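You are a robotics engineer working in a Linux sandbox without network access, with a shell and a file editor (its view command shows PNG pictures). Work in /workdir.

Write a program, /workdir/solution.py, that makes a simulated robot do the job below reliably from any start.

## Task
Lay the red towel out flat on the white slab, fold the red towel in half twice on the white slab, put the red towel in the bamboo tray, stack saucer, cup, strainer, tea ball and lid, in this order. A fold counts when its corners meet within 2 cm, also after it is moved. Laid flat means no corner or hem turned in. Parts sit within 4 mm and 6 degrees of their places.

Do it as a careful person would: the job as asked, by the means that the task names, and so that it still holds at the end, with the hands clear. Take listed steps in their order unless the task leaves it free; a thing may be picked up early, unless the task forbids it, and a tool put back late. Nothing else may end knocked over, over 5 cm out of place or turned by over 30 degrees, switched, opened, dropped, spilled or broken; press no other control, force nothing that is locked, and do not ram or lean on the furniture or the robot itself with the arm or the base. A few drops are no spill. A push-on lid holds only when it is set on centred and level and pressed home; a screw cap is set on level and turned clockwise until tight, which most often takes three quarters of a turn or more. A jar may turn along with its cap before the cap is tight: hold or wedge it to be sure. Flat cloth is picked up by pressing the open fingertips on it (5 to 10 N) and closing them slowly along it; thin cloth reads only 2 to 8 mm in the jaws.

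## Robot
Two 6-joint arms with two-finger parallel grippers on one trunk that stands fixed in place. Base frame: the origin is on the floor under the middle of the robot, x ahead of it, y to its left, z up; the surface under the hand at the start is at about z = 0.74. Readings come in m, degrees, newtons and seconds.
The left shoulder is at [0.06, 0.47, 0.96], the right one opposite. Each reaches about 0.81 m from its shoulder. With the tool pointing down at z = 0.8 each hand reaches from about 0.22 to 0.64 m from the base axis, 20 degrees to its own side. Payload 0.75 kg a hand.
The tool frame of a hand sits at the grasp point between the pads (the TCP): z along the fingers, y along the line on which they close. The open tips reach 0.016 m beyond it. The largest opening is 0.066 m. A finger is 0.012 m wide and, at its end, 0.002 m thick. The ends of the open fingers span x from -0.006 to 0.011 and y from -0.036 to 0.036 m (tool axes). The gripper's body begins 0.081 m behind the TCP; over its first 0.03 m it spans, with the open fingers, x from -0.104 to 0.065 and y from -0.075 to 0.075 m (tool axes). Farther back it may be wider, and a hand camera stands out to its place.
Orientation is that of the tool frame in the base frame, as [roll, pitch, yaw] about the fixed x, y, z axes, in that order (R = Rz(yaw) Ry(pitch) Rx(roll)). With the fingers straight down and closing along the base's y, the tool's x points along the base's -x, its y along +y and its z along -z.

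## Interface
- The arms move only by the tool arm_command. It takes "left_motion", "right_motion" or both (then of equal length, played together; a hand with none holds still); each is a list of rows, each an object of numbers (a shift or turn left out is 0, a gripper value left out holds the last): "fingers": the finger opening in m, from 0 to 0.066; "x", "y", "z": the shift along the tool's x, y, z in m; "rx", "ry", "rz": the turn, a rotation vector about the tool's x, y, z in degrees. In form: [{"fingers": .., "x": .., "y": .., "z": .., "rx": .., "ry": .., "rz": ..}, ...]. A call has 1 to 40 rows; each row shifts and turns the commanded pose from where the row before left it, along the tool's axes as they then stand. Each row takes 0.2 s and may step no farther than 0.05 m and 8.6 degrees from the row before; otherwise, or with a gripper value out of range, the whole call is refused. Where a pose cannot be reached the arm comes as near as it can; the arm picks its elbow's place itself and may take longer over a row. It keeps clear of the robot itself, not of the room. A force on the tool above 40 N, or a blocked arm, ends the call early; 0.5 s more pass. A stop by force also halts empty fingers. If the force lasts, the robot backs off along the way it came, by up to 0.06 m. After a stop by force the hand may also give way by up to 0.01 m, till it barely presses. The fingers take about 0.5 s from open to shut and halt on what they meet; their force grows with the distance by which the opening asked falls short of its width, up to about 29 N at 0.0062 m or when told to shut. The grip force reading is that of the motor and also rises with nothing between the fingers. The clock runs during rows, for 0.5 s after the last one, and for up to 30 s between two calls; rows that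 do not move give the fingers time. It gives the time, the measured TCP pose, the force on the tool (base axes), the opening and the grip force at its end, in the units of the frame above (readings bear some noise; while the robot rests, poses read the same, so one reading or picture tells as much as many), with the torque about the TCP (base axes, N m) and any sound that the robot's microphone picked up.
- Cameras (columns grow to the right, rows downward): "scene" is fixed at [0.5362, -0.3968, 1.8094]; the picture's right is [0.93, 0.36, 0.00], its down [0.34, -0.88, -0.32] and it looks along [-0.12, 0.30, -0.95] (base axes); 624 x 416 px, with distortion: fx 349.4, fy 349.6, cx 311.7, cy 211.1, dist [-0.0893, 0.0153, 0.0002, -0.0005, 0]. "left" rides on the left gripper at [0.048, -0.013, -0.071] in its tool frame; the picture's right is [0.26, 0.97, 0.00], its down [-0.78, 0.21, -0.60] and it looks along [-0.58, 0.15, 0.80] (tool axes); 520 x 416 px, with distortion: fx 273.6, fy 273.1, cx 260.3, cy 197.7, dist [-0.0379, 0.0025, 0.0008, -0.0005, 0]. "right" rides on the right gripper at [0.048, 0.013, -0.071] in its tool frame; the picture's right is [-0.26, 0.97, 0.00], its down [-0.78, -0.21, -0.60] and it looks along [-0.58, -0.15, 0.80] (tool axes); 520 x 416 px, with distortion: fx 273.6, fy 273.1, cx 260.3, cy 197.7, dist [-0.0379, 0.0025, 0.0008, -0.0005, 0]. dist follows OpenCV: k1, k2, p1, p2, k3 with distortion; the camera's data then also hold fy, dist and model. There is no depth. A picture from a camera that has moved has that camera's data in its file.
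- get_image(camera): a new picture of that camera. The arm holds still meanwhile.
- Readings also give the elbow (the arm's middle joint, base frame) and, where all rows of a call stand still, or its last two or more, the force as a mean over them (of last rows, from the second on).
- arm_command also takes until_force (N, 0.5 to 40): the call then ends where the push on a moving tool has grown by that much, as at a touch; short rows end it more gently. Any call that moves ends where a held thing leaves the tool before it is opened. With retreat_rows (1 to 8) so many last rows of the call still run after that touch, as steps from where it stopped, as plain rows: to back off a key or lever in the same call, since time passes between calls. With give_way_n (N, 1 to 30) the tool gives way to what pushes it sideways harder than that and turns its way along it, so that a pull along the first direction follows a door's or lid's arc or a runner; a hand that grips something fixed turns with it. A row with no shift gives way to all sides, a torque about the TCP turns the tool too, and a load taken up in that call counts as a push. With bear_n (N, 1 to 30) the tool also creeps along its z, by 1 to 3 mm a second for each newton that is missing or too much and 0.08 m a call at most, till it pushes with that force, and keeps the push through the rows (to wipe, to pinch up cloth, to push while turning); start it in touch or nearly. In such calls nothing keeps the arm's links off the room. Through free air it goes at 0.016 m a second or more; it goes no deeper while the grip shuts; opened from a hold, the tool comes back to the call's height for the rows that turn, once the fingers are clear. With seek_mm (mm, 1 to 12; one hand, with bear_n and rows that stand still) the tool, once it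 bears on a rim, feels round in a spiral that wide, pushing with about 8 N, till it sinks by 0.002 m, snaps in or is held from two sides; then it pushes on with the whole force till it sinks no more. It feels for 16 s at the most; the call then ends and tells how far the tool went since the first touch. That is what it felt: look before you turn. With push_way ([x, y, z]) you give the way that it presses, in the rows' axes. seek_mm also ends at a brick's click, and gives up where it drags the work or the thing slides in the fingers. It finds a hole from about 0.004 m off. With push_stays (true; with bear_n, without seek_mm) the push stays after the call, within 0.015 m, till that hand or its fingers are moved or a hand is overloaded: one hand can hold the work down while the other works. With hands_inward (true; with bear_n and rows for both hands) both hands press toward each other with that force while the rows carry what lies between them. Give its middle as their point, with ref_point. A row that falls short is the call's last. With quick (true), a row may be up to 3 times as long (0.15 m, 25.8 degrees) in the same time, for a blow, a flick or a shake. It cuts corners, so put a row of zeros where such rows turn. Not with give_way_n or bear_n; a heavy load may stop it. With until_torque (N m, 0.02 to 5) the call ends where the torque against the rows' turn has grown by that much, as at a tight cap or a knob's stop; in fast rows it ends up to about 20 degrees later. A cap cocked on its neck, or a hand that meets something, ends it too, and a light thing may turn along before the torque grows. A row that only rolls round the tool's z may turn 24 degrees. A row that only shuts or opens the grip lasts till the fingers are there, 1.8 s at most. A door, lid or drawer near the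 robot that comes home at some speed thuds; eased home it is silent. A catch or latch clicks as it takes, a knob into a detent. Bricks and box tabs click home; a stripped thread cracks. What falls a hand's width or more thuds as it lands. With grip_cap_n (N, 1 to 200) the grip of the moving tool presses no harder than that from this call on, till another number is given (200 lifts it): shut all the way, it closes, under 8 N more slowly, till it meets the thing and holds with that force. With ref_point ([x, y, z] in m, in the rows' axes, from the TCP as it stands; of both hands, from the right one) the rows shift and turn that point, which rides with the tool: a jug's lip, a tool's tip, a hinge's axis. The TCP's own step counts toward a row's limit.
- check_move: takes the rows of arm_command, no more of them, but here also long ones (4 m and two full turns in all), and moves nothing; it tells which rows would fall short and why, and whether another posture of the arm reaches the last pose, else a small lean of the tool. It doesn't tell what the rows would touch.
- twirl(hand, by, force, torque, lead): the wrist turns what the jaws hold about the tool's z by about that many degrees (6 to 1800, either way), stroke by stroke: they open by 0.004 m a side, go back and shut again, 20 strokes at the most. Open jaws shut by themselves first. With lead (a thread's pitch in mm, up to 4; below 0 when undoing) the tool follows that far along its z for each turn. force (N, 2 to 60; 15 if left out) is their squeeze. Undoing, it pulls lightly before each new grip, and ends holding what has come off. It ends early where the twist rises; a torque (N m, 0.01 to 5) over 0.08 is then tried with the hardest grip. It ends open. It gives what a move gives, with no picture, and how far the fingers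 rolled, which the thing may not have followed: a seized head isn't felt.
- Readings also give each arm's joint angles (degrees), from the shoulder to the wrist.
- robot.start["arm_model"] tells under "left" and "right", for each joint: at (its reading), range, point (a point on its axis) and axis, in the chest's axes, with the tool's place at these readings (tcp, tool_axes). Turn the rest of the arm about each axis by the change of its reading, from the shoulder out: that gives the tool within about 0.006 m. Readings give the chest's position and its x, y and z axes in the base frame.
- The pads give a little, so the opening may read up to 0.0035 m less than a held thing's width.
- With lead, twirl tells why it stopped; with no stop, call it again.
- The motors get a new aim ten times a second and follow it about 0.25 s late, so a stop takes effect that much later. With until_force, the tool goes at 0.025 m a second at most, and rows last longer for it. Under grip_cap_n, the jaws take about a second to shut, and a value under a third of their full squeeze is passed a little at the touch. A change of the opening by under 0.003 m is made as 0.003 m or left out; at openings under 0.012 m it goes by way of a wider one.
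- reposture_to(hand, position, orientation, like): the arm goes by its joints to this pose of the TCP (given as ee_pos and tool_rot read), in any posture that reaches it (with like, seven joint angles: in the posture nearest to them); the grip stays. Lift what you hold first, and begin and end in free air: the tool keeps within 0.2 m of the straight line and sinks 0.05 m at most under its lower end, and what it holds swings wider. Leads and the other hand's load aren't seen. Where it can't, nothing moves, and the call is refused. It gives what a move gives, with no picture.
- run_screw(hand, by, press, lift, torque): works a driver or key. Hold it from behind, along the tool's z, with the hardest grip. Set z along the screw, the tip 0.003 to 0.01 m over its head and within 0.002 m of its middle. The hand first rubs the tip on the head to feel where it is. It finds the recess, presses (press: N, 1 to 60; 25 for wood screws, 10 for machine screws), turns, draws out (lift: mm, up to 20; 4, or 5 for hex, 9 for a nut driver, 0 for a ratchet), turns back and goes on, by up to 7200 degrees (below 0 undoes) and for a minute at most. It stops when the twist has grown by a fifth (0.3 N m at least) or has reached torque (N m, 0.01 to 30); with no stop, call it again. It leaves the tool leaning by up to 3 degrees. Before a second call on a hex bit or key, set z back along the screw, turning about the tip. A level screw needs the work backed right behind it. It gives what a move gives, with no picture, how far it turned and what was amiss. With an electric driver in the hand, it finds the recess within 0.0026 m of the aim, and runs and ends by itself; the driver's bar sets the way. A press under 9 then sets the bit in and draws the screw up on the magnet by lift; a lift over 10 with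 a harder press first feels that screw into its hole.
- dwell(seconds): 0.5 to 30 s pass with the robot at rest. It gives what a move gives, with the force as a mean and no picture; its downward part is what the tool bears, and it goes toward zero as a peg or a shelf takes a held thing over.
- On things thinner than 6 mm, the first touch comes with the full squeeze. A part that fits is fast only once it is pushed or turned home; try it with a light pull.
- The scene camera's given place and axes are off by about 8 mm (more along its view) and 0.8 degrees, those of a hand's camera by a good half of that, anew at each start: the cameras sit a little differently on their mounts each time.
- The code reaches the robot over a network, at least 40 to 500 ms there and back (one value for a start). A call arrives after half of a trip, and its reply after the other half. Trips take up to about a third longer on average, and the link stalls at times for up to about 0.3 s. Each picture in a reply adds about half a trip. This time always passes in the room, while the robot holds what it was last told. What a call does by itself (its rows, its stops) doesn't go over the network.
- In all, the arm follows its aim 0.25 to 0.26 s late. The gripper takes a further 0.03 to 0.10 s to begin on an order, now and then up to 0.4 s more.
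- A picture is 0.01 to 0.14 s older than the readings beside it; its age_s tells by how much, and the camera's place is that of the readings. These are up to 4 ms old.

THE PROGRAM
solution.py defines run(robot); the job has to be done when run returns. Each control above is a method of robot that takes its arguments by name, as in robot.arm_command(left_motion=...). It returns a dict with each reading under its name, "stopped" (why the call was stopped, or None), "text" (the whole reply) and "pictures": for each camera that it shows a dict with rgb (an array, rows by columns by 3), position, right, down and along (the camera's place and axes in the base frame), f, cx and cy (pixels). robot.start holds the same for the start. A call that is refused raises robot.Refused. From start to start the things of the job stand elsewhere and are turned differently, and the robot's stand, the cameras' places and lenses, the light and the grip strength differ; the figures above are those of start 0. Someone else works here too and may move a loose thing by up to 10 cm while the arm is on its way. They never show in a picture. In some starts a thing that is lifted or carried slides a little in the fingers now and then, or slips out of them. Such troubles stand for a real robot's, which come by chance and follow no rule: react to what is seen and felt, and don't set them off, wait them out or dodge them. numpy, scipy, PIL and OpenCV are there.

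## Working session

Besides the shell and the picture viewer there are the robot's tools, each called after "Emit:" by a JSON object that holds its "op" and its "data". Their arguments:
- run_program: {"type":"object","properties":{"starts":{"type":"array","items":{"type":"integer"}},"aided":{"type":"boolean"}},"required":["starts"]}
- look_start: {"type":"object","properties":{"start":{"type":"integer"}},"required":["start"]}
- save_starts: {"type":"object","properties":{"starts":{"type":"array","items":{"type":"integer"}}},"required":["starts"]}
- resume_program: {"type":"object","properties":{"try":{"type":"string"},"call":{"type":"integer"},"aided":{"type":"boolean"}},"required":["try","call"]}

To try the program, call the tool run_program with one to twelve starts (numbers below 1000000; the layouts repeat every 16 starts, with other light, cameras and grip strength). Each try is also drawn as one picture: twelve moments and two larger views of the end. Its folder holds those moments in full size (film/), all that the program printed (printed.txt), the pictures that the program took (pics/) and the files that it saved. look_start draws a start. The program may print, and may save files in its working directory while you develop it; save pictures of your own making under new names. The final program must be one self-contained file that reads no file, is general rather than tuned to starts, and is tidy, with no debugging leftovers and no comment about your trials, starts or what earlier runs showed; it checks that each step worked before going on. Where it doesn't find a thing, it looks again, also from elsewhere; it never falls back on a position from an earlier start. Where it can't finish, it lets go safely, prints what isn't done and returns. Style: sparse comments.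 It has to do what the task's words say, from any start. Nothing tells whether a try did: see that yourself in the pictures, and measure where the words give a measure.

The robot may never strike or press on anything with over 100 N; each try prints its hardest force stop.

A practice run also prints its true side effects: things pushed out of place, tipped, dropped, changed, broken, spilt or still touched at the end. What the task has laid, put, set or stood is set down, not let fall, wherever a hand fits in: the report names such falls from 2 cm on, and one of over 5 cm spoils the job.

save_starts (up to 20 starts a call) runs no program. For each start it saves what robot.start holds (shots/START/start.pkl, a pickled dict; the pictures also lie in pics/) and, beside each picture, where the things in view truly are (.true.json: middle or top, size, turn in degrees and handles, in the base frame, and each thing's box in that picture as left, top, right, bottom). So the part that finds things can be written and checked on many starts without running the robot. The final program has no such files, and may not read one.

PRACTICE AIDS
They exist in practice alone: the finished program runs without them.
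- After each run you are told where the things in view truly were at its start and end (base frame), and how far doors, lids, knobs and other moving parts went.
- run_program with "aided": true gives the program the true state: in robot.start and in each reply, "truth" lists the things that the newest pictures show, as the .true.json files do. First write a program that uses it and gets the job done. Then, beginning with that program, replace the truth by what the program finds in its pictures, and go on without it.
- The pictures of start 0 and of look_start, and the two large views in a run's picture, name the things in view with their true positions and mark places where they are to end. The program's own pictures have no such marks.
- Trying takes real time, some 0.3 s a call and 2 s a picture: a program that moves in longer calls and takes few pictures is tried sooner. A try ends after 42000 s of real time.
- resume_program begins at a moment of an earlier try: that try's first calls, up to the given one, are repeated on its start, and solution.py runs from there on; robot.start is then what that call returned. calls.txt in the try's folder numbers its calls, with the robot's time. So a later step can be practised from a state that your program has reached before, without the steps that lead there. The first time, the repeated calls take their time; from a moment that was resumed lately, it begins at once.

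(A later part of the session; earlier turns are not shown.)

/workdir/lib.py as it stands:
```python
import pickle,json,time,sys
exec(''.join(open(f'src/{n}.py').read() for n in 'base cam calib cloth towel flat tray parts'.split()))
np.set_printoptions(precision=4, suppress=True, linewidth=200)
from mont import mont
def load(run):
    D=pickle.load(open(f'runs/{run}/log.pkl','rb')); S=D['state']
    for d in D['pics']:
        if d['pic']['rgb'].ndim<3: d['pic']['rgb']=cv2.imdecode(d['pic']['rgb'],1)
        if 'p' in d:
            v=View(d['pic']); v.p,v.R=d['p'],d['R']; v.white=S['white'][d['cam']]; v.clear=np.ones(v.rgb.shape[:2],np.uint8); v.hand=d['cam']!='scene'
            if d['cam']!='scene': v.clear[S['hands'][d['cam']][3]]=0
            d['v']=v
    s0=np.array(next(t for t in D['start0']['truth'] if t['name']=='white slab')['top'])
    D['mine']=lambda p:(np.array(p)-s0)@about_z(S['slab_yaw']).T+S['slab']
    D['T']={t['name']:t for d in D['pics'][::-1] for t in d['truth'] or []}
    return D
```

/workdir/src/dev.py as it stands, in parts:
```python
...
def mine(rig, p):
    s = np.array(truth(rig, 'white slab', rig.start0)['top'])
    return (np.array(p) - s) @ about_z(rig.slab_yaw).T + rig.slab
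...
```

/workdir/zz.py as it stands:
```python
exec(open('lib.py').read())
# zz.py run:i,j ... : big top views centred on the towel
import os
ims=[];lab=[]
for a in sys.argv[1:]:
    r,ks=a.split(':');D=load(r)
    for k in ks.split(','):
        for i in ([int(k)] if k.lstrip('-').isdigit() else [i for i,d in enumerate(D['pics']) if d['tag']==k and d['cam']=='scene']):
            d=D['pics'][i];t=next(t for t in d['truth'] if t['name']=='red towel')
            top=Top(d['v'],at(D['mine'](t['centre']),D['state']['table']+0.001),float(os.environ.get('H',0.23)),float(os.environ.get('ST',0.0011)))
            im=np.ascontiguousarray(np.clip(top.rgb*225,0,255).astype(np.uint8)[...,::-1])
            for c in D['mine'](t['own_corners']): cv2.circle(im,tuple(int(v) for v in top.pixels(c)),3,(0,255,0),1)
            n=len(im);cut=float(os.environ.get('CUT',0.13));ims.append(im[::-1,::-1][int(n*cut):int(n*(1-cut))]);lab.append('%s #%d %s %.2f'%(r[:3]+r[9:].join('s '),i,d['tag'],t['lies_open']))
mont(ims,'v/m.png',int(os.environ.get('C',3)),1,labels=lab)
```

Emit:
{"op": "run_program", "data": {"starts": [0,1,2,3,4,5,6,7,8,10,11,12], "aided": true}}

```text
start 0: the program ran to its end; ended at 255 s after 140 calls; force stops 0; side effects: towel tray was pushed out of place; picture: runs/087_start0/film.png
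truly, at the start (base frame, m): red towel middle [0.526, 0.111, 0.76], its own corners [[0.582, 0.207, 0.742], [0.473, 0.121, 0.741], [0.503, -0.007, 0.741], [0.597, 0.148, 0.744]], 25% lying open; white slab top [0.448, -0.02, 0.74], turned -90.0 degrees; towel tray top [0.464, -0.36, 0.746], turned -104.0 degrees; green saucer middle [0.318, 0.258, 0.757], turned -25.0 degrees; green tea cup middle [0.421, 0.372, 0.783], turned -90.0 degrees; tea strainer middle [0.634, 0.316, 0.761], turned 72.0 degrees; pressed tea ball middle [0.535, 0.277, 0.762], turned -91.0 degrees; green cup lid middle [0.309, 0.372, 0.766], turned 86.0 degrees; tea board middle [0.423, 0.325, 0.747], turned -90.0 degrees
truly, at the end (base frame, m): red towel middle [0.483, -0.06, 0.746], its own corners [[0.329, -0.069, 0.746], [0.326, -0.041, 0.744], [0.506, -0.132, 0.743], [0.531, -0.172, 0.785]], 43% lying open; white slab top [0.448, -0.02, 0.74], turned -90.0 degrees; towel tray top [0.425, -0.448, 0.746], turned -90.0 degrees; green saucer middle [0.318, 0.258, 0.757], turned -25.0 degrees; green tea cup middle [0.421, 0.372, 0.783], turned -90.0 degrees; tea strainer middle [0.634, 0.316, 0.761], turned 72.0 degrees; pressed tea ball middle [0.535, 0.277, 0.762], turned -91.0 degrees; green cup lid middle [0.309, 0.372, 0.766], turned 86.0 degrees; bamboo tray middle [0.425, -0.448, 0.751], turned -90.0 degrees; tea board middle [0.423, 0.325, 0.747], turned -90.0 degrees
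RESULT flat 0.96 0.76 174.3
RESULT fold1 t=255 pairs 28 63 cross 230 202 all 247 [[-22, 122, 6], [1, 138, 4], [5, -64, 3], [-18, -105, 45]]
RESULT slip ['                                    ~~~~~~~~~~^^^^^^^^^^^^', '    raise Slip']

start 1: the program ran to its end; ended at 781 s after 373 calls; force stops 0; side effects: towel tray was pushed out of place; picture: runs/087_start1/film.png
truly, at the start (base frame, m): red towel middle [0.51, 0.071, 0.762], its own corners [[0.546, 0.179, 0.742], [0.462, 0.063, 0.741], [0.536, -0.044, 0.741], [0.604, 0.169, 0.741]], 24% lying open; white slab top [0.448, -0.02, 0.74], turned -90.0 degrees; towel tray top [0.408, -0.339, 0.746], turned -89.0 degrees; green saucer middle [0.306, 0.364, 0.757], turned -4.0 degrees; green tea cup middle [0.402, 0.37, 0.783], turned -92.0 degrees; tea strainer middle [0.427, 0.254, 0.771], turned -108.0 degrees; pressed tea ball middle [0.512, 0.271, 0.762], turned -94.0 degrees; green cup lid middle [0.548, 0.386, 0.766], turned 112.0 degrees; tea board middle [0.402, 0.323, 0.747], turned -92.0 degrees; bamboo tray middle [0.408, -0.339, 0.751], turned -89.0 degrees
truly, at the end (base frame, m): red towel middle [0.427, -0.041, 0.743], its own corners [[0.534, 0.164, 0.745], [0.533, -0.225, 0.741], [0.293, -0.243, 0.742], [0.311, 0.147, 0.752]], 85% lying open; white slab top [0.448, -0.02, 0.74], turned -90.0 degrees; towel tray top [0.425, -0.455, 0.746], turned -90.0 degrees; green saucer middle [0.306, 0.364, 0.757], turned -4.0 degrees; green tea cup middle [0.402, 0.37, 0.783], turned -92.0 degrees; tea strainer middle [0.427, 0.254, 0.771], turned -108.0 degrees; pressed tea ball middle [0.512, 0.271, 0.762], turned -94.0 degrees; green cup lid middle [0.548, 0.386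, 0.766], turned 112.0 degrees; bamboo tray middle [0.425, -0.455, 0.751], turned -90.0 degrees; tea board middle [0.402, 0.323, 0.747], turned -92.0 degrees
RESULT out of time

start 2: the program ran to its end; ended at 291 s after 152 calls; force stops 0; side effects: towel tray was pushed out of place; tea towel is still touched; picture: runs/087_start2/film.png
truly, at the start (base frame, m): red towel middle [0.595, 0.174, 0.762], its own corners [[0.614, 0.284, 0.742], [0.545, 0.157, 0.741], [0.584, 0.044, 0.741], [0.68, 0.236, 0.741]], 23% lying open; white slab top [0.448, 0.03, 0.74], turned -90.0 degrees; towel tray top [0.466, -0.365, 0.746], turned -78.0 degrees; green saucer middle [0.314, 0.348, 0.757], turned -168.0 degrees; green tea cup middle [0.676, 0.348, 0.773], turned 108.0 degrees; tea strainer middle [0.435, 0.305, 0.771], turned 163.0 degrees; pressed tea ball middle [0.535, 0.327, 0.762], turned -91.0 degrees; green cup lid middle [0.483, 0.446, 0.766], turned 3.0 degrees; tea board middle [0.423, 0.375, 0.747], turned -90.0 degrees; bamboo tray middle [0.466, -0.365, 0.751], turned -78.0 degrees
truly, at the end (base frame, m): red towel middle [0.473, -0.099, 0.996], its own corners [[0.395, -0.06, 0.774], [0.334, -0.02, 1.149], [0.537, -0.169, 1.169], [0.523, -0.21, 0.837]], 10% lying open; towel tray top [0.43, -0.449, 0.746], turned -90.0 degrees; green tea cup middle [0.676, 0.348, 0.773], turned 108.0 degrees; tea strainer middle [0.435, 0.305, 0.771], turned 163.0 degrees; pressed tea ball middle [0.535, 0.327, 0.762], turned -91.0 degrees; green cup lid middle [0.483, 0.446, 0.766], turned 3.0 degrees
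RESULT flat 0.96 0.754 205.2
RESULT slip ['                                    ~~~~~~~~~~^^^^^^^^^^^^', '    raise Slip']

start 3: the program ran to its end; ended at 560 s after 261 calls; force stops 0; side effects: none; picture: runs/087_start3/film.png
truly, at the start (base frame, m): red towel middle [0.507, 0.099, 0.762], its own corners [[0.529, 0.206, 0.741], [0.463, 0.086, 0.741], [0.537, -0.018, 0.741], [0.594, 0.161, 0.741]], 22% lying open; white slab top [0.448, -0.02, 0.74], turned -90.0 degrees; towel tray top [0.44, -0.411, 0.746], turned -95.0 degrees; green saucer middle [0.344, 0.3, 0.757], turned -163.0 degrees; green tea cup middle [0.472, 0.354, 0.783], turned -87.0 degrees; tea strainer middle [0.499, 0.272, 0.771], turned 15.0 degrees; pressed tea ball middle [0.59, 0.265, 0.762], turned -89.0 degrees; green cup lid middle [0.71, 0.282, 0.756], turned -15.0 degrees; tea board middle [0.476, 0.307, 0.747], turned -87.0 degrees
truly, at the end (base frame, m): red towel middle [0.393, -0.036, 0.742], its own corners [[0.522, 0.159, 0.743], [0.529, -0.221, 0.76], [0.272, -0.229, 0.753], [0.249, 0.148, 0.754]], 96% lying open; white slab top [0.448, -0.02, 0.74], turned -90.0 degrees; towel tray top [0.424, -0.451, 0.746], turned -90.0 degrees; green saucer middle [0.344, 0.3, 0.757], turned -163.0 degrees; green tea cup middle [0.472, 0.354, 0.783], turned -87.0 degrees; tea strainer middle [0.499, 0.272, 0.771], turned 15.0 degrees; pressed tea ball middle [0.59, 0.265, 0.762], turned -89.0 degrees; green cup lid middle [0.71, 0.282, 0.756], turned -15.0 degrees; bamboo tray middle [0.424, -0.451, 0.751], turned -90.0 degrees; tea board middle [0.476, 0.307, 0.747], turned -87.0 degrees
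RESULT not flat

start 4: the program ran to its end; ended at 329 s after 168 calls; force stops 0; side effects: towel tray was pushed out of place; picture: runs/087_start4/film.png
truly, at the start (base frame, m): red towel middle [0.569, 0.129, 0.764], its own corners [[0.626, 0.22, 0.741], [0.52, 0.125, 0.741], [0.514, 0.022, 0.741], [0.688, 0.154, 0.741]], 22% lying open; white slab top [0.448, 0.03, 0.74], turned -90.0 degrees; towel tray top [0.437, -0.258, 0.746], turned -76.0 degrees; green saucer middle [0.302, 0.361, 0.757], turned 94.0 degrees; green tea cup middle [0.408, 0.405, 0.783], turned -88.0 degrees; tea strainer middle [0.439, 0.311, 0.771], turned -88.0 degrees; pressed tea ball middle [0.526, 0.315, 0.762], turned -89.0 degrees; green cup lid middle [0.678, 0.369, 0.756], turned -109.0 degrees; tea board middle [0.412, 0.358, 0.747], turned -88.0 degrees; bamboo tray middle [0.437, -0.258, 0.751], turned -76.0 degrees
truly, at the end (base frame, m): red towel middle [0.472, -0.054, 0.744], its own corners [[0.315, -0.044, 0.741], [0.308, -0.041, 0.741], [0.515, -0.203, 0.746], [0.531, -0.19, 0.741]], 49% lying open; white slab top [0.448, 0.03, 0.74], turned -90.0 degrees; towel tray top [0.429, -0.451, 0.746], turned -89.0 degrees; green saucer middle [0.302, 0.361, 0.757], turned 94.0 degrees; green tea cup middle [0.408, 0.405, 0.783], turned -88.0 degrees; tea strainer middle [0.439, 0.311, 0.771], turned -88.0 degrees; pressed tea ball middle [0.526, 0.315, 0.762], turned -89.0 degrees; green cup lid middle [0.678, 0.369, 0.756], turned -109.0 degrees; bamboo tray middle [0.429, -0.451, 0.751], turned -89.0 degrees; tea board middle [0.412, 0.358, 0.747], turned -88.0 degrees
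RESULT flat 0.97 0.75 257.0
RESULT fold1 t=329 pairs 8 21 cross 261 263 all 268 [[-1, 128, 1], [-3, 136, 1], [-6, -127, 6], [14, -132, 1]]
RESULT slip ['                                    ~~~~~~~~~~^^^^^^^^^^^^', '    raise Slip']

start 5: the program ran to its end; ended at 674 s after 285 calls; force stops 0; side effects: towel tray was pushed out of place; picture: runs/087_start5/film.png
truly, at the start (base frame, m): red towel middle [0.585, 0.047, 0.761], its own corners [[0.565, 0.155, 0.741], [0.541, 0.019, 0.742], [0.63, -0.052, 0.741], [0.652, 0.103, 0.741]], 20% lying open; white slab top [0.498, -0.02, 0.74], turned -90.0 degrees; towel tray top [0.433, -0.326, 0.746], turned -94.0 degrees; green saucer middle [0.365, 0.244, 0.757], turned 48.0 degrees; green tea cup middle [0.52, 0.365, 0.783], turned -104.0 degrees; tea strainer middle [0.504, 0.241, 0.771], turned 36.0 degrees; pressed tea ball middle [0.596, 0.276, 0.762], turned -91.0 degrees; green cup lid middle [0.645, 0.346, 0.763], turned -104.0 degrees; tea board middle [0.484, 0.323, 0.747], turned -90.0 degrees; bamboo tray middle [0.433, -0.326, 0.751], turned -94.0 degrees
truly, at the end (base frame, m): red towel middle [0.448, -0.015, 0.742], its own corners [[0.337, 0.18, 0.754], [0.313, -0.205, 0.76], [0.575, -0.196, 0.741], [0.569, 0.152, 0.741]], 92% lying open; white slab top [0.498, -0.02, 0.74], turned -90.0 degrees; towel tray top [0.477, -0.449, 0.746], turned -90.0 degrees; green saucer middle [0.365, 0.251, 0.757], turned 44.0 degrees; green tea cup middle [0.52, 0.365, 0.783], turned -104.0 degrees; tea strainer middle [0.504, 0.241, 0.771], turned 36.0 degrees; pressed tea ball middle [0.596, 0.276, 0.762], turned -91.0 degrees; green cup lid middle [0.645, 0.346,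 0.763], turned -104.0 degrees; bamboo tray middle [0.477, -0.449, 0.751], turned -90.0 degrees; tea board middle [0.484, 0.323, 0.747], turned -90.0 degrees
RESULT out of time

start 6: the program ran to its end; ended at 904 s after 356 calls; force stops 0; side effects: none; picture: runs/087_start6/film.png
truly, at the start (base frame, m): red towel middle [0.565, 0.076, 0.762], its own corners [[0.61, 0.183, 0.741], [0.508, 0.082, 0.742], [0.561, -0.024, 0.741], [0.677, 0.101, 0.749]], 19% lying open; white slab top [0.498, -0.02, 0.74], turned -90.0 degrees; towel tray top [0.459, -0.415, 0.746], turned -82.0 degrees; green saucer middle [0.325, 0.243, 0.757], turned 113.0 degrees; green tea cup middle [0.451, 0.369, 0.783], turned -90.0 degrees; tea strainer middle [0.469, 0.25, 0.771], turned -160.0 degrees; pressed tea ball middle [0.565, 0.274, 0.762], turned -92.0 degrees; green cup lid middle [0.586, 0.392, 0.766], turned -164.0 degrees; tea board middle [0.453, 0.322, 0.747], turned -90.0 degrees
truly, at the end (base frame, m): red towel middle [0.445, -0.028, 0.744], its own corners [[0.559, 0.177, 0.741], [0.554, -0.211, 0.741], [0.29, -0.203, 0.757], [0.339, 0.109, 0.752]], 75% lying open; white slab top [0.498, -0.02, 0.74], turned -90.0 degrees; towel tray top [0.478, -0.451, 0.746], turned -89.0 degrees; green saucer middle [0.325, 0.243, 0.757], turned 113.0 degrees; green tea cup middle [0.451, 0.369, 0.783], turned -90.0 degrees; tea strainer middle [0.469, 0.25, 0.771], turned -160.0 degrees; pressed tea ball middle [0.565, 0.274, 0.762], turned -92.0 degrees; green cup lid middle [0.586, 0.392, 0.766], turned -164.0 degrees; bamboo tray middle [0.478, -0.451, 0.751], turned -89.0 degrees; tea board middle [0.453, 0.322, 0.747], turned -90.0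 degrees
RESULT out of time

start 7: the program ran to its end; ended at 395 s after 184 calls; force stops 0; side effects: towel tray was pushed out of place; tea towel is still touched; picture: runs/087_start7/film.png
truly, at the start (base frame, m): red towel middle [0.567, 0.102, 0.761], its own corners [[0.609, 0.216, 0.742], [0.519, 0.11, 0.741], [0.555, -0.01, 0.741], [0.668, 0.121, 0.741]], 25% lying open; white slab top [0.448, 0.03, 0.74], turned -90.0 degrees; towel tray top [0.386, -0.348, 0.746], turned -88.0 degrees; green saucer middle [0.681, 0.282, 0.747], turned -93.0 degrees; green tea cup middle [0.311, 0.442, 0.783], turned 166.0 degrees; tea strainer middle [0.433, 0.316, 0.771], turned 85.0 degrees; pressed tea ball middle [0.51, 0.318, 0.762], turned -92.0 degrees; green cup lid middle [0.565, 0.407, 0.762], turned -7.0 degrees; tea board middle [0.399, 0.367, 0.747], turned -91.0 degrees; bamboo tray middle [0.386, -0.348, 0.751], turned -88.0 degrees
truly, at the end (base frame, m): red towel middle [0.453, -0.066, 0.742], its own corners [[0.507, 0.154, 0.744], [0.652, -0.197, 0.741], [0.399, -0.3, 0.743], [0.268, 0.069, 0.747]], 93% lying open; white slab top [0.448, 0.03, 0.74], turned -90.0 degrees; towel tray top [0.43, -0.452, 0.746], turned -89.0 degrees; green saucer middle [0.681, 0.282, 0.747], turned -93.0 degrees; green tea cup middle [0.311, 0.442, 0.783], turned 166.0 degrees; tea strainer middle [0.433, 0.316, 0.771], turned 85.0 degrees; pressed tea ball middle [0.51, 0.318, 0.762], turned -92.0 degrees; green cup lid middle [0.565, 0.407, 0.762], turned -7.0 degrees; tea board middle [0.399, 0.367, 0.747], turned -91.0 degrees
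RESULT flat 0.97 0.75 359.9
RESULT slip ['                                    ~~~~~~~~~~^^^^^^^^^^^^', '    apart = peel(rig, take_edge(rig, turn_for_folding(rig, sheet), 0.019), [(0.05, 0.2), (0.05, 0.414)])', '  File "solution.py", line 953, in take_edge']

start 8: the program ran to its end; ended at 237 s after 121 calls; force stops 0; side effects: towel tray was pushed out of place; tea towel is still touched; picture: runs/087_start8/film.png
truly, at the start (base frame, m): red towel middle [0.578, 0.054, 0.761], its own corners [[0.61, 0.162, 0.741], [0.527, 0.043, 0.741], [0.551, -0.066, 0.741], [0.642, 0.112, 0.741]], 19% lying open; white slab top [0.498, -0.07, 0.74], turned -90.0 degrees; towel tray top [0.457, -0.425, 0.746], turned -86.0 degrees; green saucer middle [0.426, 0.22, 0.757], turned -86.0 degrees; green tea cup middle [0.51, 0.302, 0.783], turned -86.0 degrees; tea strainer middle [0.544, 0.209, 0.771], turned -86.0 degrees; pressed tea ball middle [0.631, 0.216, 0.762], turned -87.0 degrees; green cup lid middle [0.612, 0.305, 0.766], turned -86.0 degrees; tea board middle [0.515, 0.255, 0.747], turned -86.0 degrees
truly, at the end (base frame, m): red towel middle [0.541, -0.113, 0.742], its own corners [[0.502, 0.106, 0.752], [0.774, -0.149, 0.741], [0.577, -0.338, 0.746], [0.335, -0.075, 0.761]], 91% lying open; white slab top [0.498, -0.07, 0.74], turned -90.0 degrees; towel tray top [0.482, -0.498, 0.746], turned -89.0 degrees; green saucer middle [0.426, 0.22, 0.757], turned -86.0 degrees; green tea cup middle [0.51, 0.302, 0.783], turned -86.0 degrees; tea strainer middle [0.544, 0.209, 0.771], turned -86.0 degrees; pressed tea ball middle [0.631, 0.216, 0.762], turned -87.0 degrees; green cup lid middle [0.612, 0.305, 0.766],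 turned -86.0 degrees; tea board middle [0.515, 0.255, 0.747], turned -86.0 degrees
RESULT flat 0.94 0.748 193.8
RESULT slip ['                                    ~~~~~~~~~~^^^^^^^^^^^^', '    apart = peel(rig, take_edge(rig, turn_for_folding(rig, sheet), 0.019), [(0.05, 0.2), (0.05, 0.414)])', '  File "solution.py", line 953, in take_edge']

start 10: the program ran to its end; ended at 310 s after 156 calls; force stops 0; side effects: towel tray was pushed out of place; picture: runs/087_start10/film.png
truly, at the start (base frame, m): red towel middle [0.554, 0.105, 0.76], its own corners [[0.548, 0.225, 0.74], [0.489, 0.09, 0.741], [0.607, 0.009, 0.741], [0.583, 0.228, 0.741]], 27% lying open; white slab top [0.448, -0.02, 0.74], turned -90.0 degrees; towel tray top [0.421, -0.305, 0.746], turned -81.0 degrees; green saucer middle [0.315, 0.262, 0.758], turned -87.0 degrees; green tea cup middle [0.4, 0.342, 0.783], turned -87.0 degrees; tea strainer middle [0.49, 0.325, 0.772], turned -34.0 degrees; pressed tea ball middle [0.52, 0.254, 0.763], turned -97.0 degrees; green cup lid middle [0.747, 0.298, 0.756], turned -51.0 degrees; tea board middle [0.405, 0.295, 0.748], turned -87.0 degrees; bamboo tray middle [0.421, -0.305, 0.751], turned -81.0 degrees
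truly, at the end (base frame, m): red towel middle [0.449, -0.101, 0.743], its own corners [[0.428, -0.327, 0.743], [0.253, 0.015, 0.748], [0.5, 0.133, 0.741], [0.601, -0.251, 0.741]], 86% lying open; white slab top [0.448, -0.02, 0.74], turned -90.0 degrees; towel tray top [0.431, -0.448, 0.746], turned -89.0 degrees; green saucer middle [0.296, 0.254, 0.757], turned -96.0 degrees; green tea cup middle [0.394, 0.319, 0.783], turned -96.0 degrees; tea strainer middle [0.48, 0.289, 0.771], turned -43.0 degrees; pressed tea ball middle [0.497, 0.213, 0.762], turned -93.0 degrees; green cup lid middle [0.747, 0.298, 0.756], turned -51.0 degrees; bamboo tray middle [0.431, -0.448, 0.751], turned -89.0 degrees; tea board middle [0.391, 0.272, 0.747], turned -96.0 degrees
RESULT flat 0.95 0.753 293.7
RESULT slip ['                                    ~~~~~~~~~~^^^^^^^^^^^^', '    apart = peel(rig, take_edge(rig, turn_for_folding(rig, sheet), 0.019), [(0.05, 0.2), (0.05, 0.414)])', '  File "solution.py", line 1313, in turn_for_folding']

start 11: the program ran to its end; ended at 677 s after 341 calls; force stops 0; side effects: towel tray was pushed out of place; picture: runs/087_start11/film.png
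truly, at the start (base frame, m): red towel middle [0.598, 0.093, 0.761], its own corners [[0.636, 0.204, 0.742], [0.543, 0.086, 0.741], [0.574, -0.04, 0.741], [0.655, 0.157, 0.741]], 24% lying open; white slab top [0.498, 0.03, 0.74], turned -90.0 degrees; towel tray top [0.462, -0.335, 0.746], turned -120.0 degrees; green saucer middle [0.381, 0.341, 0.757], turned -93.0 degrees; green tea cup middle [0.542, 0.432, 0.783], turned -154.0 degrees; tea strainer middle [0.497, 0.316, 0.771], turned -93.0 degrees; pressed tea ball middle [0.584, 0.312, 0.762], turned -94.0 degrees; green cup lid middle [0.676, 0.446, 0.756], turned -137.0 degrees; tea board middle [0.474, 0.365, 0.747], turned -93.0 degrees; bamboo tray middle [0.462, -0.335, 0.751], turned -120.0 degrees
truly, at the end (base frame, m): red towel middle [0.497, -0.06, 0.745], its own corners [[0.544, -0.208, 0.741], [0.557, -0.207, 0.747], [0.343, -0.038, 0.741], [0.349, -0.034, 0.743]], 47% lying open; white slab top [0.498, 0.03, 0.74], turned -90.0 degrees; towel tray top [0.478, -0.444, 0.746], turned -89.0 degrees; green saucer middle [0.381, 0.341, 0.757], turned -93.0 degrees; green tea cup middle [0.542, 0.432, 0.783], turned -154.0 degrees; tea strainer middle [0.497, 0.316, 0.771], turned -93.0 degrees; pressed tea ball middle [0.584, 0.312, 0.762], turned -94.0 degrees; green cup lid middle [0.676, 0.446, 0.756], turned -137.0 degrees; bamboo tray middle [0.478, -0.444, 0.751], turned -89.0 degrees; tea board middle [0.474, 0.365, 0.747], turned -93.0 degrees
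RESULT flat 0.95 0.757 580.1
RESULT fold1 t=677 pairs 14 7 cross 261 273 all 273 [[-10, -130, 1], [-1, -140, 7], [-2, 133, 1], [5, 131, 3]]
RESULT slip ['                                    ~~~~~~~~~~^^^^^^^^^^^^', '    raise Slip']

start 12: the program ran to its end; ended at 125 s after 58 calls; force stops 0; side effects: towel tray was pushed out of place; tea towel is still touched; picture: runs/087_start12/film.png
truly, at the start (base frame, m): red towel middle [0.618, 0.201, 0.761], its own corners [[0.659, 0.314, 0.742], [0.565, 0.208, 0.742], [0.622, 0.094, 0.741], [0.7, 0.2, 0.741]], 23% lying open; white slab top [0.448, 0.08, 0.74], turned -90.0 degrees; towel tray top [0.447, -0.323, 0.746], turned -94.0 degrees; green saucer middle [0.302, 0.358, 0.757], turned 30.0 degrees; green tea cup middle [0.543, 0.446, 0.783], turned 84.0 degrees; tea strainer middle [0.41, 0.458, 0.771], turned 114.0 degrees; pressed tea ball middle [0.546, 0.358, 0.762], turned -81.0 degrees; green cup lid middle [0.697, 0.316, 0.756], turned -29.0 degrees; tea board middle [0.427, 0.386, 0.747], turned -80.0 degrees; bamboo tray middle [0.447, -0.323, 0.751], turned -94.0 degrees
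truly, at the end (base frame, m): red towel middle [0.489, 0.172, 0.863], its own corners [[0.43, 0.12, 0.743], [0.408, 0.206, 0.769], [0.515, 0.146, 1.006], [0.51, 0.122, 0.836]], 11% lying open; white slab top [0.448, 0.08, 0.74], turned -90.0 degrees; towel tray top [0.424, -0.452, 0.746], turned -91.0 degrees; green saucer middle [0.302, 0.358, 0.757], turned 30.0 degrees; green tea cup middle [0.543, 0.446, 0.783], turned 84.0 degrees; tea strainer middle [0.41, 0.458, 0.771], turned 114.0 degrees; pressed tea ball middle [0.546, 0.358, 0.762], turned -81.0 degrees; green cup lid middle [0.697, 0.316, 0.756], turned -29.0 degrees; tea board middle [0.427, 0.386, 0.747], turned -80.0 degrees; bamboo tray middle [0.424, -0.452, 0.751], turned -91.0 degrees
RESULT not flat
```

```bash
cd /workdir; cat > sum.sh <<'E'
#!/bin/bash
# sum.sh run [starts]: one line per start
r=$1; shift
for d in $(if [ $# -gt 0 ]; then for s in "$@"; do echo /workdir/runs/${r}_start$s; done; else ls -d /workdir/runs/${r}_start* | sort -V; fi); do echo "== ${d##*start}: $(grep -E "  end |taut|SLIP|!!|swept|pinch|reach|\[state|\[laid|\[slid|failed|   corner [0-9]" $d/mine.txt | grep -v "^  \[taut" | sed -E 's/array//g; s/ t=[0-9]+\] \[\[.*\]\] open//; s/ top .*//; s/end \[[^]]*\] T( c. [0-9]+).*/E\1/; s/pinch (.)[^t]*t.*tilt ([0-9]+).*gap 0\.0([0-9.]*).*/\1\2g\3/; s/SLIP.*/SLIP/; s/T c/c/g; s/swept ([0-9]).*/S\1/; s/\[laid//; s/corner ([0-9]) \[\(([0-9.]+).*/k\1:\2/; s/corner ([0-9]) \[\]/k\1:-/' | cut -c1-40 | tr -d "'\n" | tr -s ' ')"; done
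E
./sum.sh 087
```

```text
== 0:  [state 0.25 r20g029 E c0 1 l9g022 taut 0.434 [c0 27, c2 14] E c3 1 l5g022 taut 0.315 [c3 18, c2 15] 0.94 S2 0.96 k0:1.8 k2:5.1 k1:4.0 k3:0.6 [slid 0.96 l0g018 r0g019
== 1:  [state 0.24 r20g023 E c0 2 l6g034 taut 0.405 [c0 20, c2 36] E c0 8 l6g053 taut 0.420 [c0 30, c2 37] E c1 1 r0g021 taut 0.326 [c0 31, c1 20] 0.61 0.6 S1 0.65!! call not played 231.7 None ["right ha S2 0.71 S0 0.7!! call not played 265.6 None ["right ha S2 0.7 E c3 16 l0g023 E c2 2 r0g019 taut 0.300 [c3 18, c2 25] 0.78 S1 0.85 S1 0.84!! call not played 359.0 None ["right ha S2 0.88 S1 0.87 0.82 S0 0.82 S3 0.82 flatten failed [state 0.82 r0g021 E c0 15 l0g019 taut 0.425 [c0 33, c2 26] E c1 1 r0g013 taut 0.303 [c0 33, c1 3] 0.72 0.71 S1 0.81 S0 0.88 S1 0.79 E c3 18 l0g023 E c2 2 r0g021 taut 0.300 [c3 19, c2 16] 0.79 S1 0.89 0.83 S1 0.84 S2 0.85 S1 0.85 S1 0.85 S3 0.82 S0 0.87 0.85 flatten failed
== 2:  [state 0.23 l24g026 E c0 1 r0g026 taut 0.429 [c2 11, c0 28] E c3 14 r0g032 taut 0.317 [c2 10, c3 22] 0.85 S2 0.95 S1 0.9 S2 0.96 k0:0.3 k2:0.2 k1:7.0 k3:0.4 0.96 [slid 0.97 l0g017 r0g035
== 3:  [state 0.22 r25g034 E c3 41 l21g02 taut 0.340 [c3 31, c1 104] E c0 33 l17g028 taut 0.333 [c3 47, c1 90] E c0 1 l0g02 taut 0.323 [c0 29, c1 75] 0.27 flatten failed [state 0.27 l0g036 E c2 91 r9g022 taut 0.323 [c3 5, c2 52] E c1 107 r4g024 taut 0.334 [c3 5, c2 63] E c2 19 r0g026 taut 0.313 [c3 6, c1 10] 0.37 flatten failed [state 0.37 l0g018 E c2 8 r0g028 taut 0.423 [c0 22, c2 21] E c1 23 r0g028 taut 0.313 [c0 22, c1 21] 0.86 S1 0.88 S2 0.98 E c3 14 l0g02 E c2 3 r0g014 taut 0.312 [c3 23, c2 4] 0.97 S2 0.95 S3 0.95 S2 0.96 S1 0.96 flatten failed
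== 4:  [state 0.22 l18g03 E c0 18 r0g103 SLIP flatten failed E c0 13 r0g019 taut 0.422 [c2 15, c0 26] E c3 14 r0g023 taut 0.306 [c2 14, c3 20] 0.8 S1 0.76 S2 0.87 0.85 S2 0.97 k0:1.5 k2:0.5 k1:0.5 k3:1.5 [slid 0.97 l0g011 r0g023
== 5:  [state 0.2 l14g027 E c2 3 r0g017 taut 0.436 [c0 17, c2 9] E c3 35 l11g037 taut 0.353 [c3 35, c2 10] 0.73 0.71 S1 0.76 S2 0.7 E c0 9 l7g034 E c1 14 r0g044 taut 0.341 [c0 22, c1 17] 0.84 S1 0.87 S2 0.95 S2 0.96 0.93 S0 0.92 flatten failed [state 0.92 r0g024 E c3 25 l0g024 taut 0.427 [c3 30, c1 30] E c2 2 r0g02 taut 0.323 [c3 29, c2 3] 0.8 0.81 S1 0.95 S2 0.89 E c0 3 l0g02 E c1 3 r0g024 taut 0.343 [c0 15, c1 7] 0.78 0.78 S0 0.82 S1 0.95 S0 0.92 flatten failed
== 6:  [state 0.19 r30g023 E c0 14 l30g023 taut 0.396 [c0 25, c2 56] E c0 15 l25g018 taut 0.423 [c0 19, c2 56] E c1 19 r0g026 taut 0.339 [c0 20, c1 18] 0.8 S1 0.85 S2 0.99 0.98 S2 0.97 S1 0.95 E c3 2 l16g029 E c2 2 r0g016 taut 0.317 [c3 21, c2 7] 0.87 S1 0.98 S3 0.96 flatten failed [state 0.96 r0g005 l16g029 E c2 55 r0g042 taut 0.364 [c0 22, c2 26] E c2 28 r0g036 taut 0.380 [c0 21, c2 21] E c1 4 r0g029 taut 0.302 [c0 21, c1 14] 0.84 0.82 S1 0.91 S2 0.95 S0 0.94 S2 0.94 0.94 S3 0.92 E c3 17 l20g023 E c2 2 r0g018 taut 0.321 [c3 18, c2 28] 0.75 0.68 S1 0.71 S0 0.74 S1 0.77 S2 0.75 flatten failed
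== 7:  [state 0.25 l9g024 E c2 12 r10g024 taut 0.380 [c0 30, c2 9] E c2 1 r9g027 taut 0.377 [c0 30, c2 20] E c3 52 l0g021!! call not played 182.0 stopped in row taut 0.245 [c3 106, c2 20] 0.56 0.54 S2 0.59 S1 0.77 S2 0.72 S1 0.8 S3 0.82 S2 0.8 0.8 S1 0.97 k0:0.5 k2:0.3 k1:2.4 k3:1.2 [slid 0.95 l0g018 r0g
== 8:  [state 0.19 r23g022 E c0 2 l2g017 taut 0.433 [c0 9, c2 16] E c3 1 l23g025 taut 0.330 [c3 16, c2 17] 0.8 0.78 S1 0.94 k0:1.7 k2:1.9 k1:3.4 k3:0.4 [slid 0.96 l2g017 r0g
== 10:  [state 0.27 E c1 56 l17g102 E c0 20 r0g024 E c2 2 l0g02 taut 0.430 [c2 25, c0 26] E c1 5 l11g014 taut 0.339 [c1 5, c0 24] 0.78 0.76 S2 0.9 S2 0.91 S2 0.92 S1 0.94 k0:0.5 k2:4.3 k1:1.7 k3:0.6 0.95 [slid 0.86
== 11:  [state 0.24 l8g104 E c2 3 r23g02 taut 0.385 [c0 34, c2 28] E c2 9 r20g03 taut 0.397 [c0 34, c2 34] E c1 18 r8g024 taut 0.288 [c0 37, c1 5] 0.58 flatten failed [state 0.58 r0g014 E c0 88 l7g022 taut 0.365 [c0 61, c2 25] E c0 7 l0g022 taut 0.424 [c0 32, c2 25] E c3 18 l0g044 taut 0.319 [c3 18, c2 25] 0.84 S1 0.96 S2 0.95 S3 0.93 E c0 1 l0g016 E c1 18 r0g022 taut 0.301 [c0 21, c1 19] 0.95 S2 0.96 S2 0.97 k0:2.2 k2:9.7 k1:1.4 k3:0.3 flatten failed [state 0.97 r0g022 E c3 15 l17g024 taut 0.433 [c3 21, c1 20] E c0 1 l0g024 taut 0.334 [c0 16, c1 21] 0.94 0.95 k0:1.0 k2:2.6 k1:1.9 k3:0.7 [slid 0.95 l0g014 r0g016
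== 12:  [state 0.23 l24g022 flatten failed flatten failed flatten failed
```

```bash
cd /workdir && tail -5 runs/087_start12/mine.txt; H=0.25 ST=0.0019 C=6 CUT=0.14 python3 zz.py 087_start1:laid 087_start3:laid
```

```text
  pinch left [0.6175 0.1083] tilt 24 down [ 2.2 -2.2  6.2] shut [4.7 0.1 8.2] gap 0.0022 t 68.9
  flatten failed
  flatten failed
  flatten failed
RESULT not flat
```

View /workdir/v/m.png

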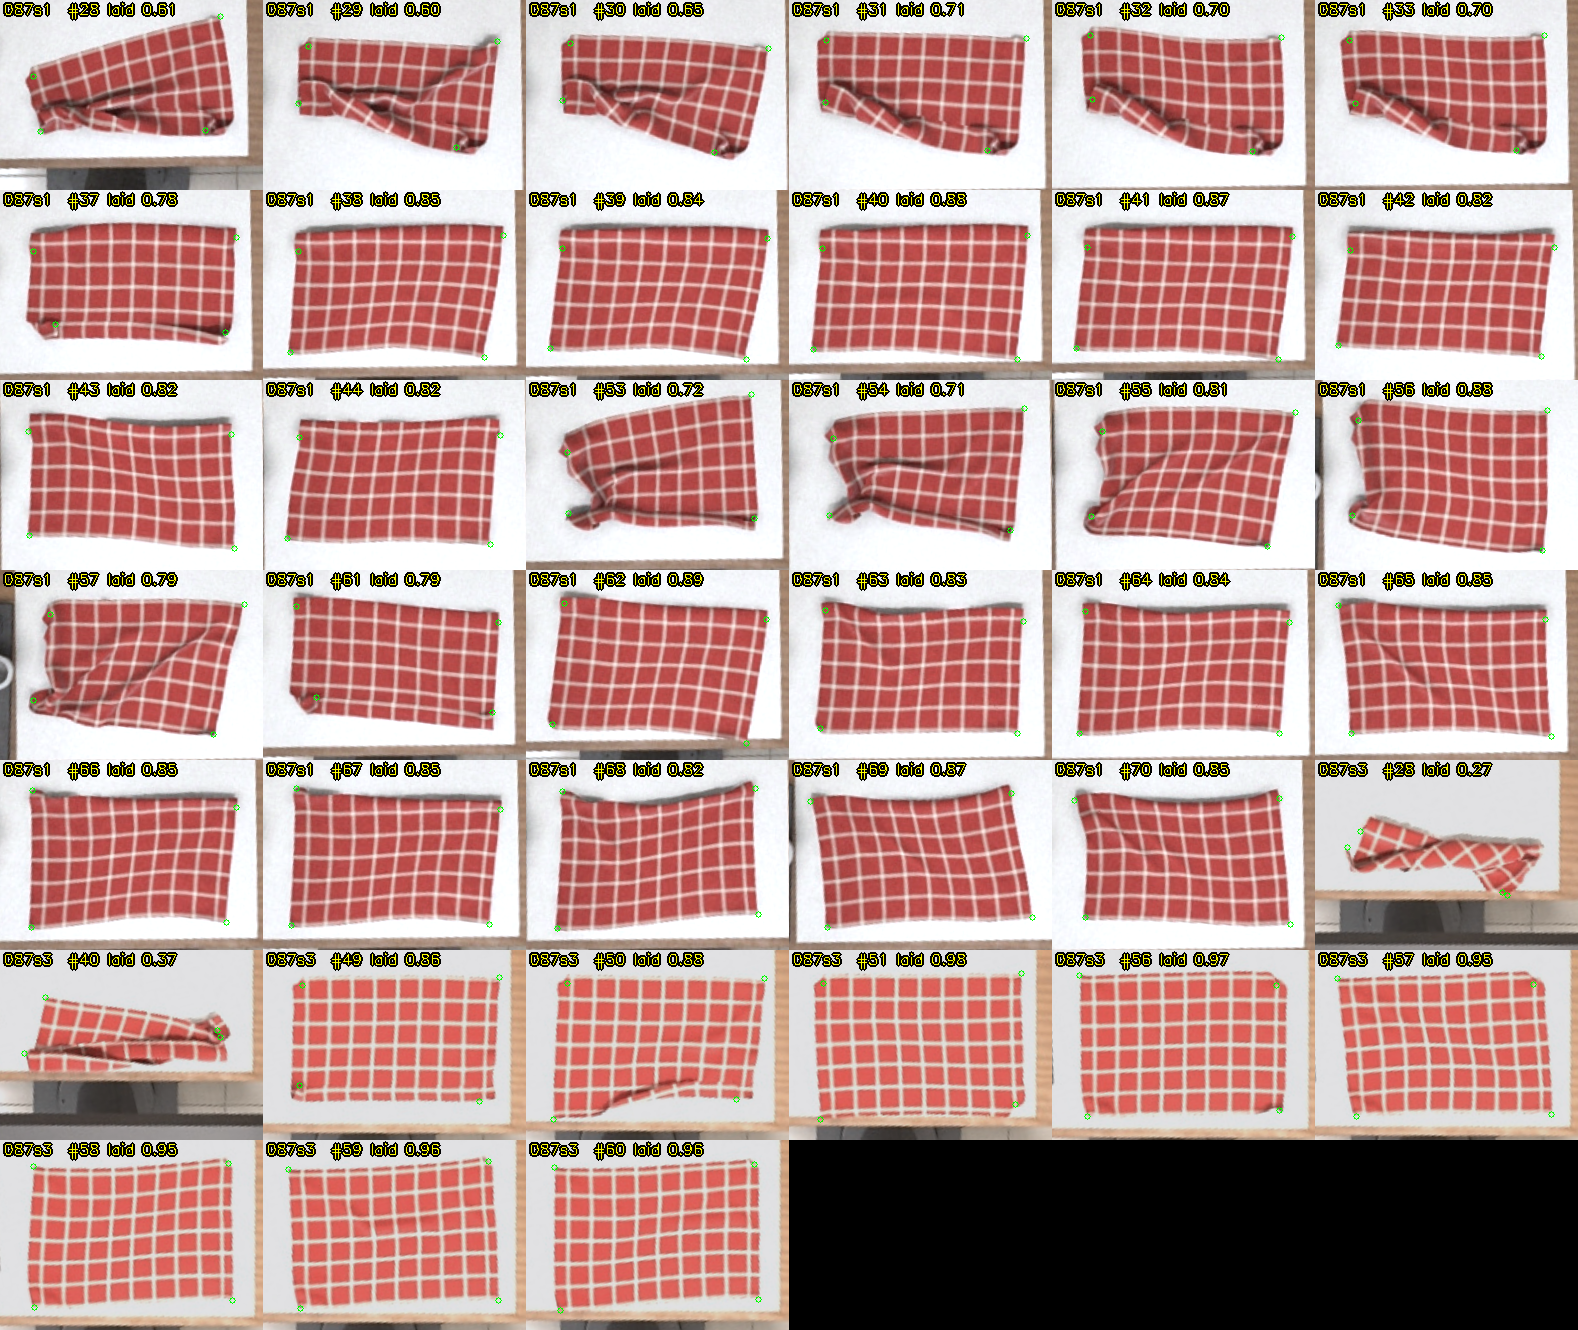

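```bash
cd /workdir && H=0.25 ST=0.0019 C=6 CUT=0.14 python3 zz.py 087_start5:laid 087_start6:laid; grep -E "sheet|swept" runs/087_start6/mine.txt | head -16;  grep -E "sheet|swept" runs/087_start5/mine.txt | sed -n 7,24p
```

```text
   sheet 0.829 yaw 0 [107. 129. 111.  87.] [74. 22. 38.  1.] [11.  9.  6. 12.]
  swept 1 [2.2 2.1 3.2] [ 2.1 -1.5  0.8]
   sheet 0.872 yaw 4 [110.  97. 113.  89.] [ 5. 13. 43.  5.] [ 6. 27.  7.  6.]
  swept 2 [ 2.7 -2.4  3.5] [2.2 3.9 2.8]
   sheet 1.036 yaw 5 [107. 112. 139.  91.] [ 2. -0. 11.  4.] [ 6. 15.  7.  5.]
   sheet 1.011 yaw 1 [104. 108. 136.  93.] [ 1. 13. 10.  8.] [ 7.  8. 11.  4.]
  swept 2 [ 3.2 -2.9  3.3] [1.3 4.8 3.2]
   sheet 0.999 yaw 2 [104. 108. 139.  91.] [ 8.  9. 10.  6.] [ 7. 11.  8.  6.]
  swept 1 [1.3 0.3 3.3] [ 1.2 -1.4  1.9]
   sheet 0.992 yaw 0 [103.  98. 136.  94.] [ 1.  5. 17.  6.] [ 5. 11.  4.  5.]
   sheet 0.906 yaw 0 [109. 135. 113. 133.] [61.  5. 47. -1.] [ 4. 25.  6. 16.]
  swept 1 [2.5 1.8 3.2] [ 4.5 -0.8  1.3]
   sheet 1.013 yaw -1 [108.  96.  84. 130.] [-4. 11. 12. -2.] [ 4. 13.  8. 16.]
  swept 3 [ 3.1 -2.4  3.6] [-0.4  1.7  0.2]
   sheet 0.991 yaw 0 [108. 101.  85. 134.] [ 1.  2. 16. 13.] [ 5.  6.  5. 18.]
   sheet 0.857 yaw 4 [146.  96. 107. 133.] [56. 34. 34. 18.] [13.  7. 20. 16.]
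   sheet 0.884 yaw 1 [115.  65. 134. 101.] [56. 18. 25. 16.] [21.  6.  9. 31.]
  swept 1 [2.9 1.  3.3] [ 0.  -2.1 -0.6]
   sheet 0.891 yaw 0 [118.  61. 127.  97.] [42. 23. 28. 14.] [ 4.  8.  9. 27.]
  swept 2 [2.6 2.3 2.4] [1.8 5.7 2.5]
   sheet 0.988 yaw 4 [125.  83. 137.  99.] [27.  5. 18. 10.] [ 4.  4. 11. 28.]
  swept 2 [ 2.2 -0.1  2.8] [3.2 4.9 3.6]
   sheet 1.001 yaw 6 [132.  96. 117. 104.] [28. -1. 18.  6.] [ 4. 14.  6. 29.]
   sheet 0.972 yaw -2 [131.  87. 117.  94.] [31.  0. 19. 17.] [ 5.  8.  6. 25.]
  swept 0 [1.9 2.9 3.3] [ 3.6 -1.7  0.3]
   sheet 0.949 yaw -4 [164.  85. 122.  89.] [20.  4. 14. 30.] [15.  8.  8. 17.]
   sheet 0.827 yaw 5 [ 74. 105. 108. 107.] [65. 10. 34.  3.] [7. 5. 6. 5.]
   sheet 0.847 yaw 2 [ 59. 100. 106. 105.] [44.  2. 35. 16.] [ 8. 10.  4. 13.]
  swept 1 [ 2.5 -0.6  3. ] [ 0.9 -1.   1. ]
   sheet 0.986 yaw 3 [ 89. 104.  99. 109.] [-4. 21. 11.  2.] [11. 10.  6.  6.]
  swept 2 [ 3.5 -2.4  2.5] [2.7 4.1 1.2]
   sheet 0.933 yaw 3 [ 88. 132.  91. 113.] [25. 22. -0.  4.] [ 6. 10.  4.  5.]
   sheet 0.808 yaw 2 [147. 107.  95.  93.] [77. 13. 31. 30.] [20.  5.  4. 19.]
   sheet 0.805 yaw -2 [145.  92. 102.  95.] [76. 10. 42. 36.] [24.  9.  3. 19.]
```

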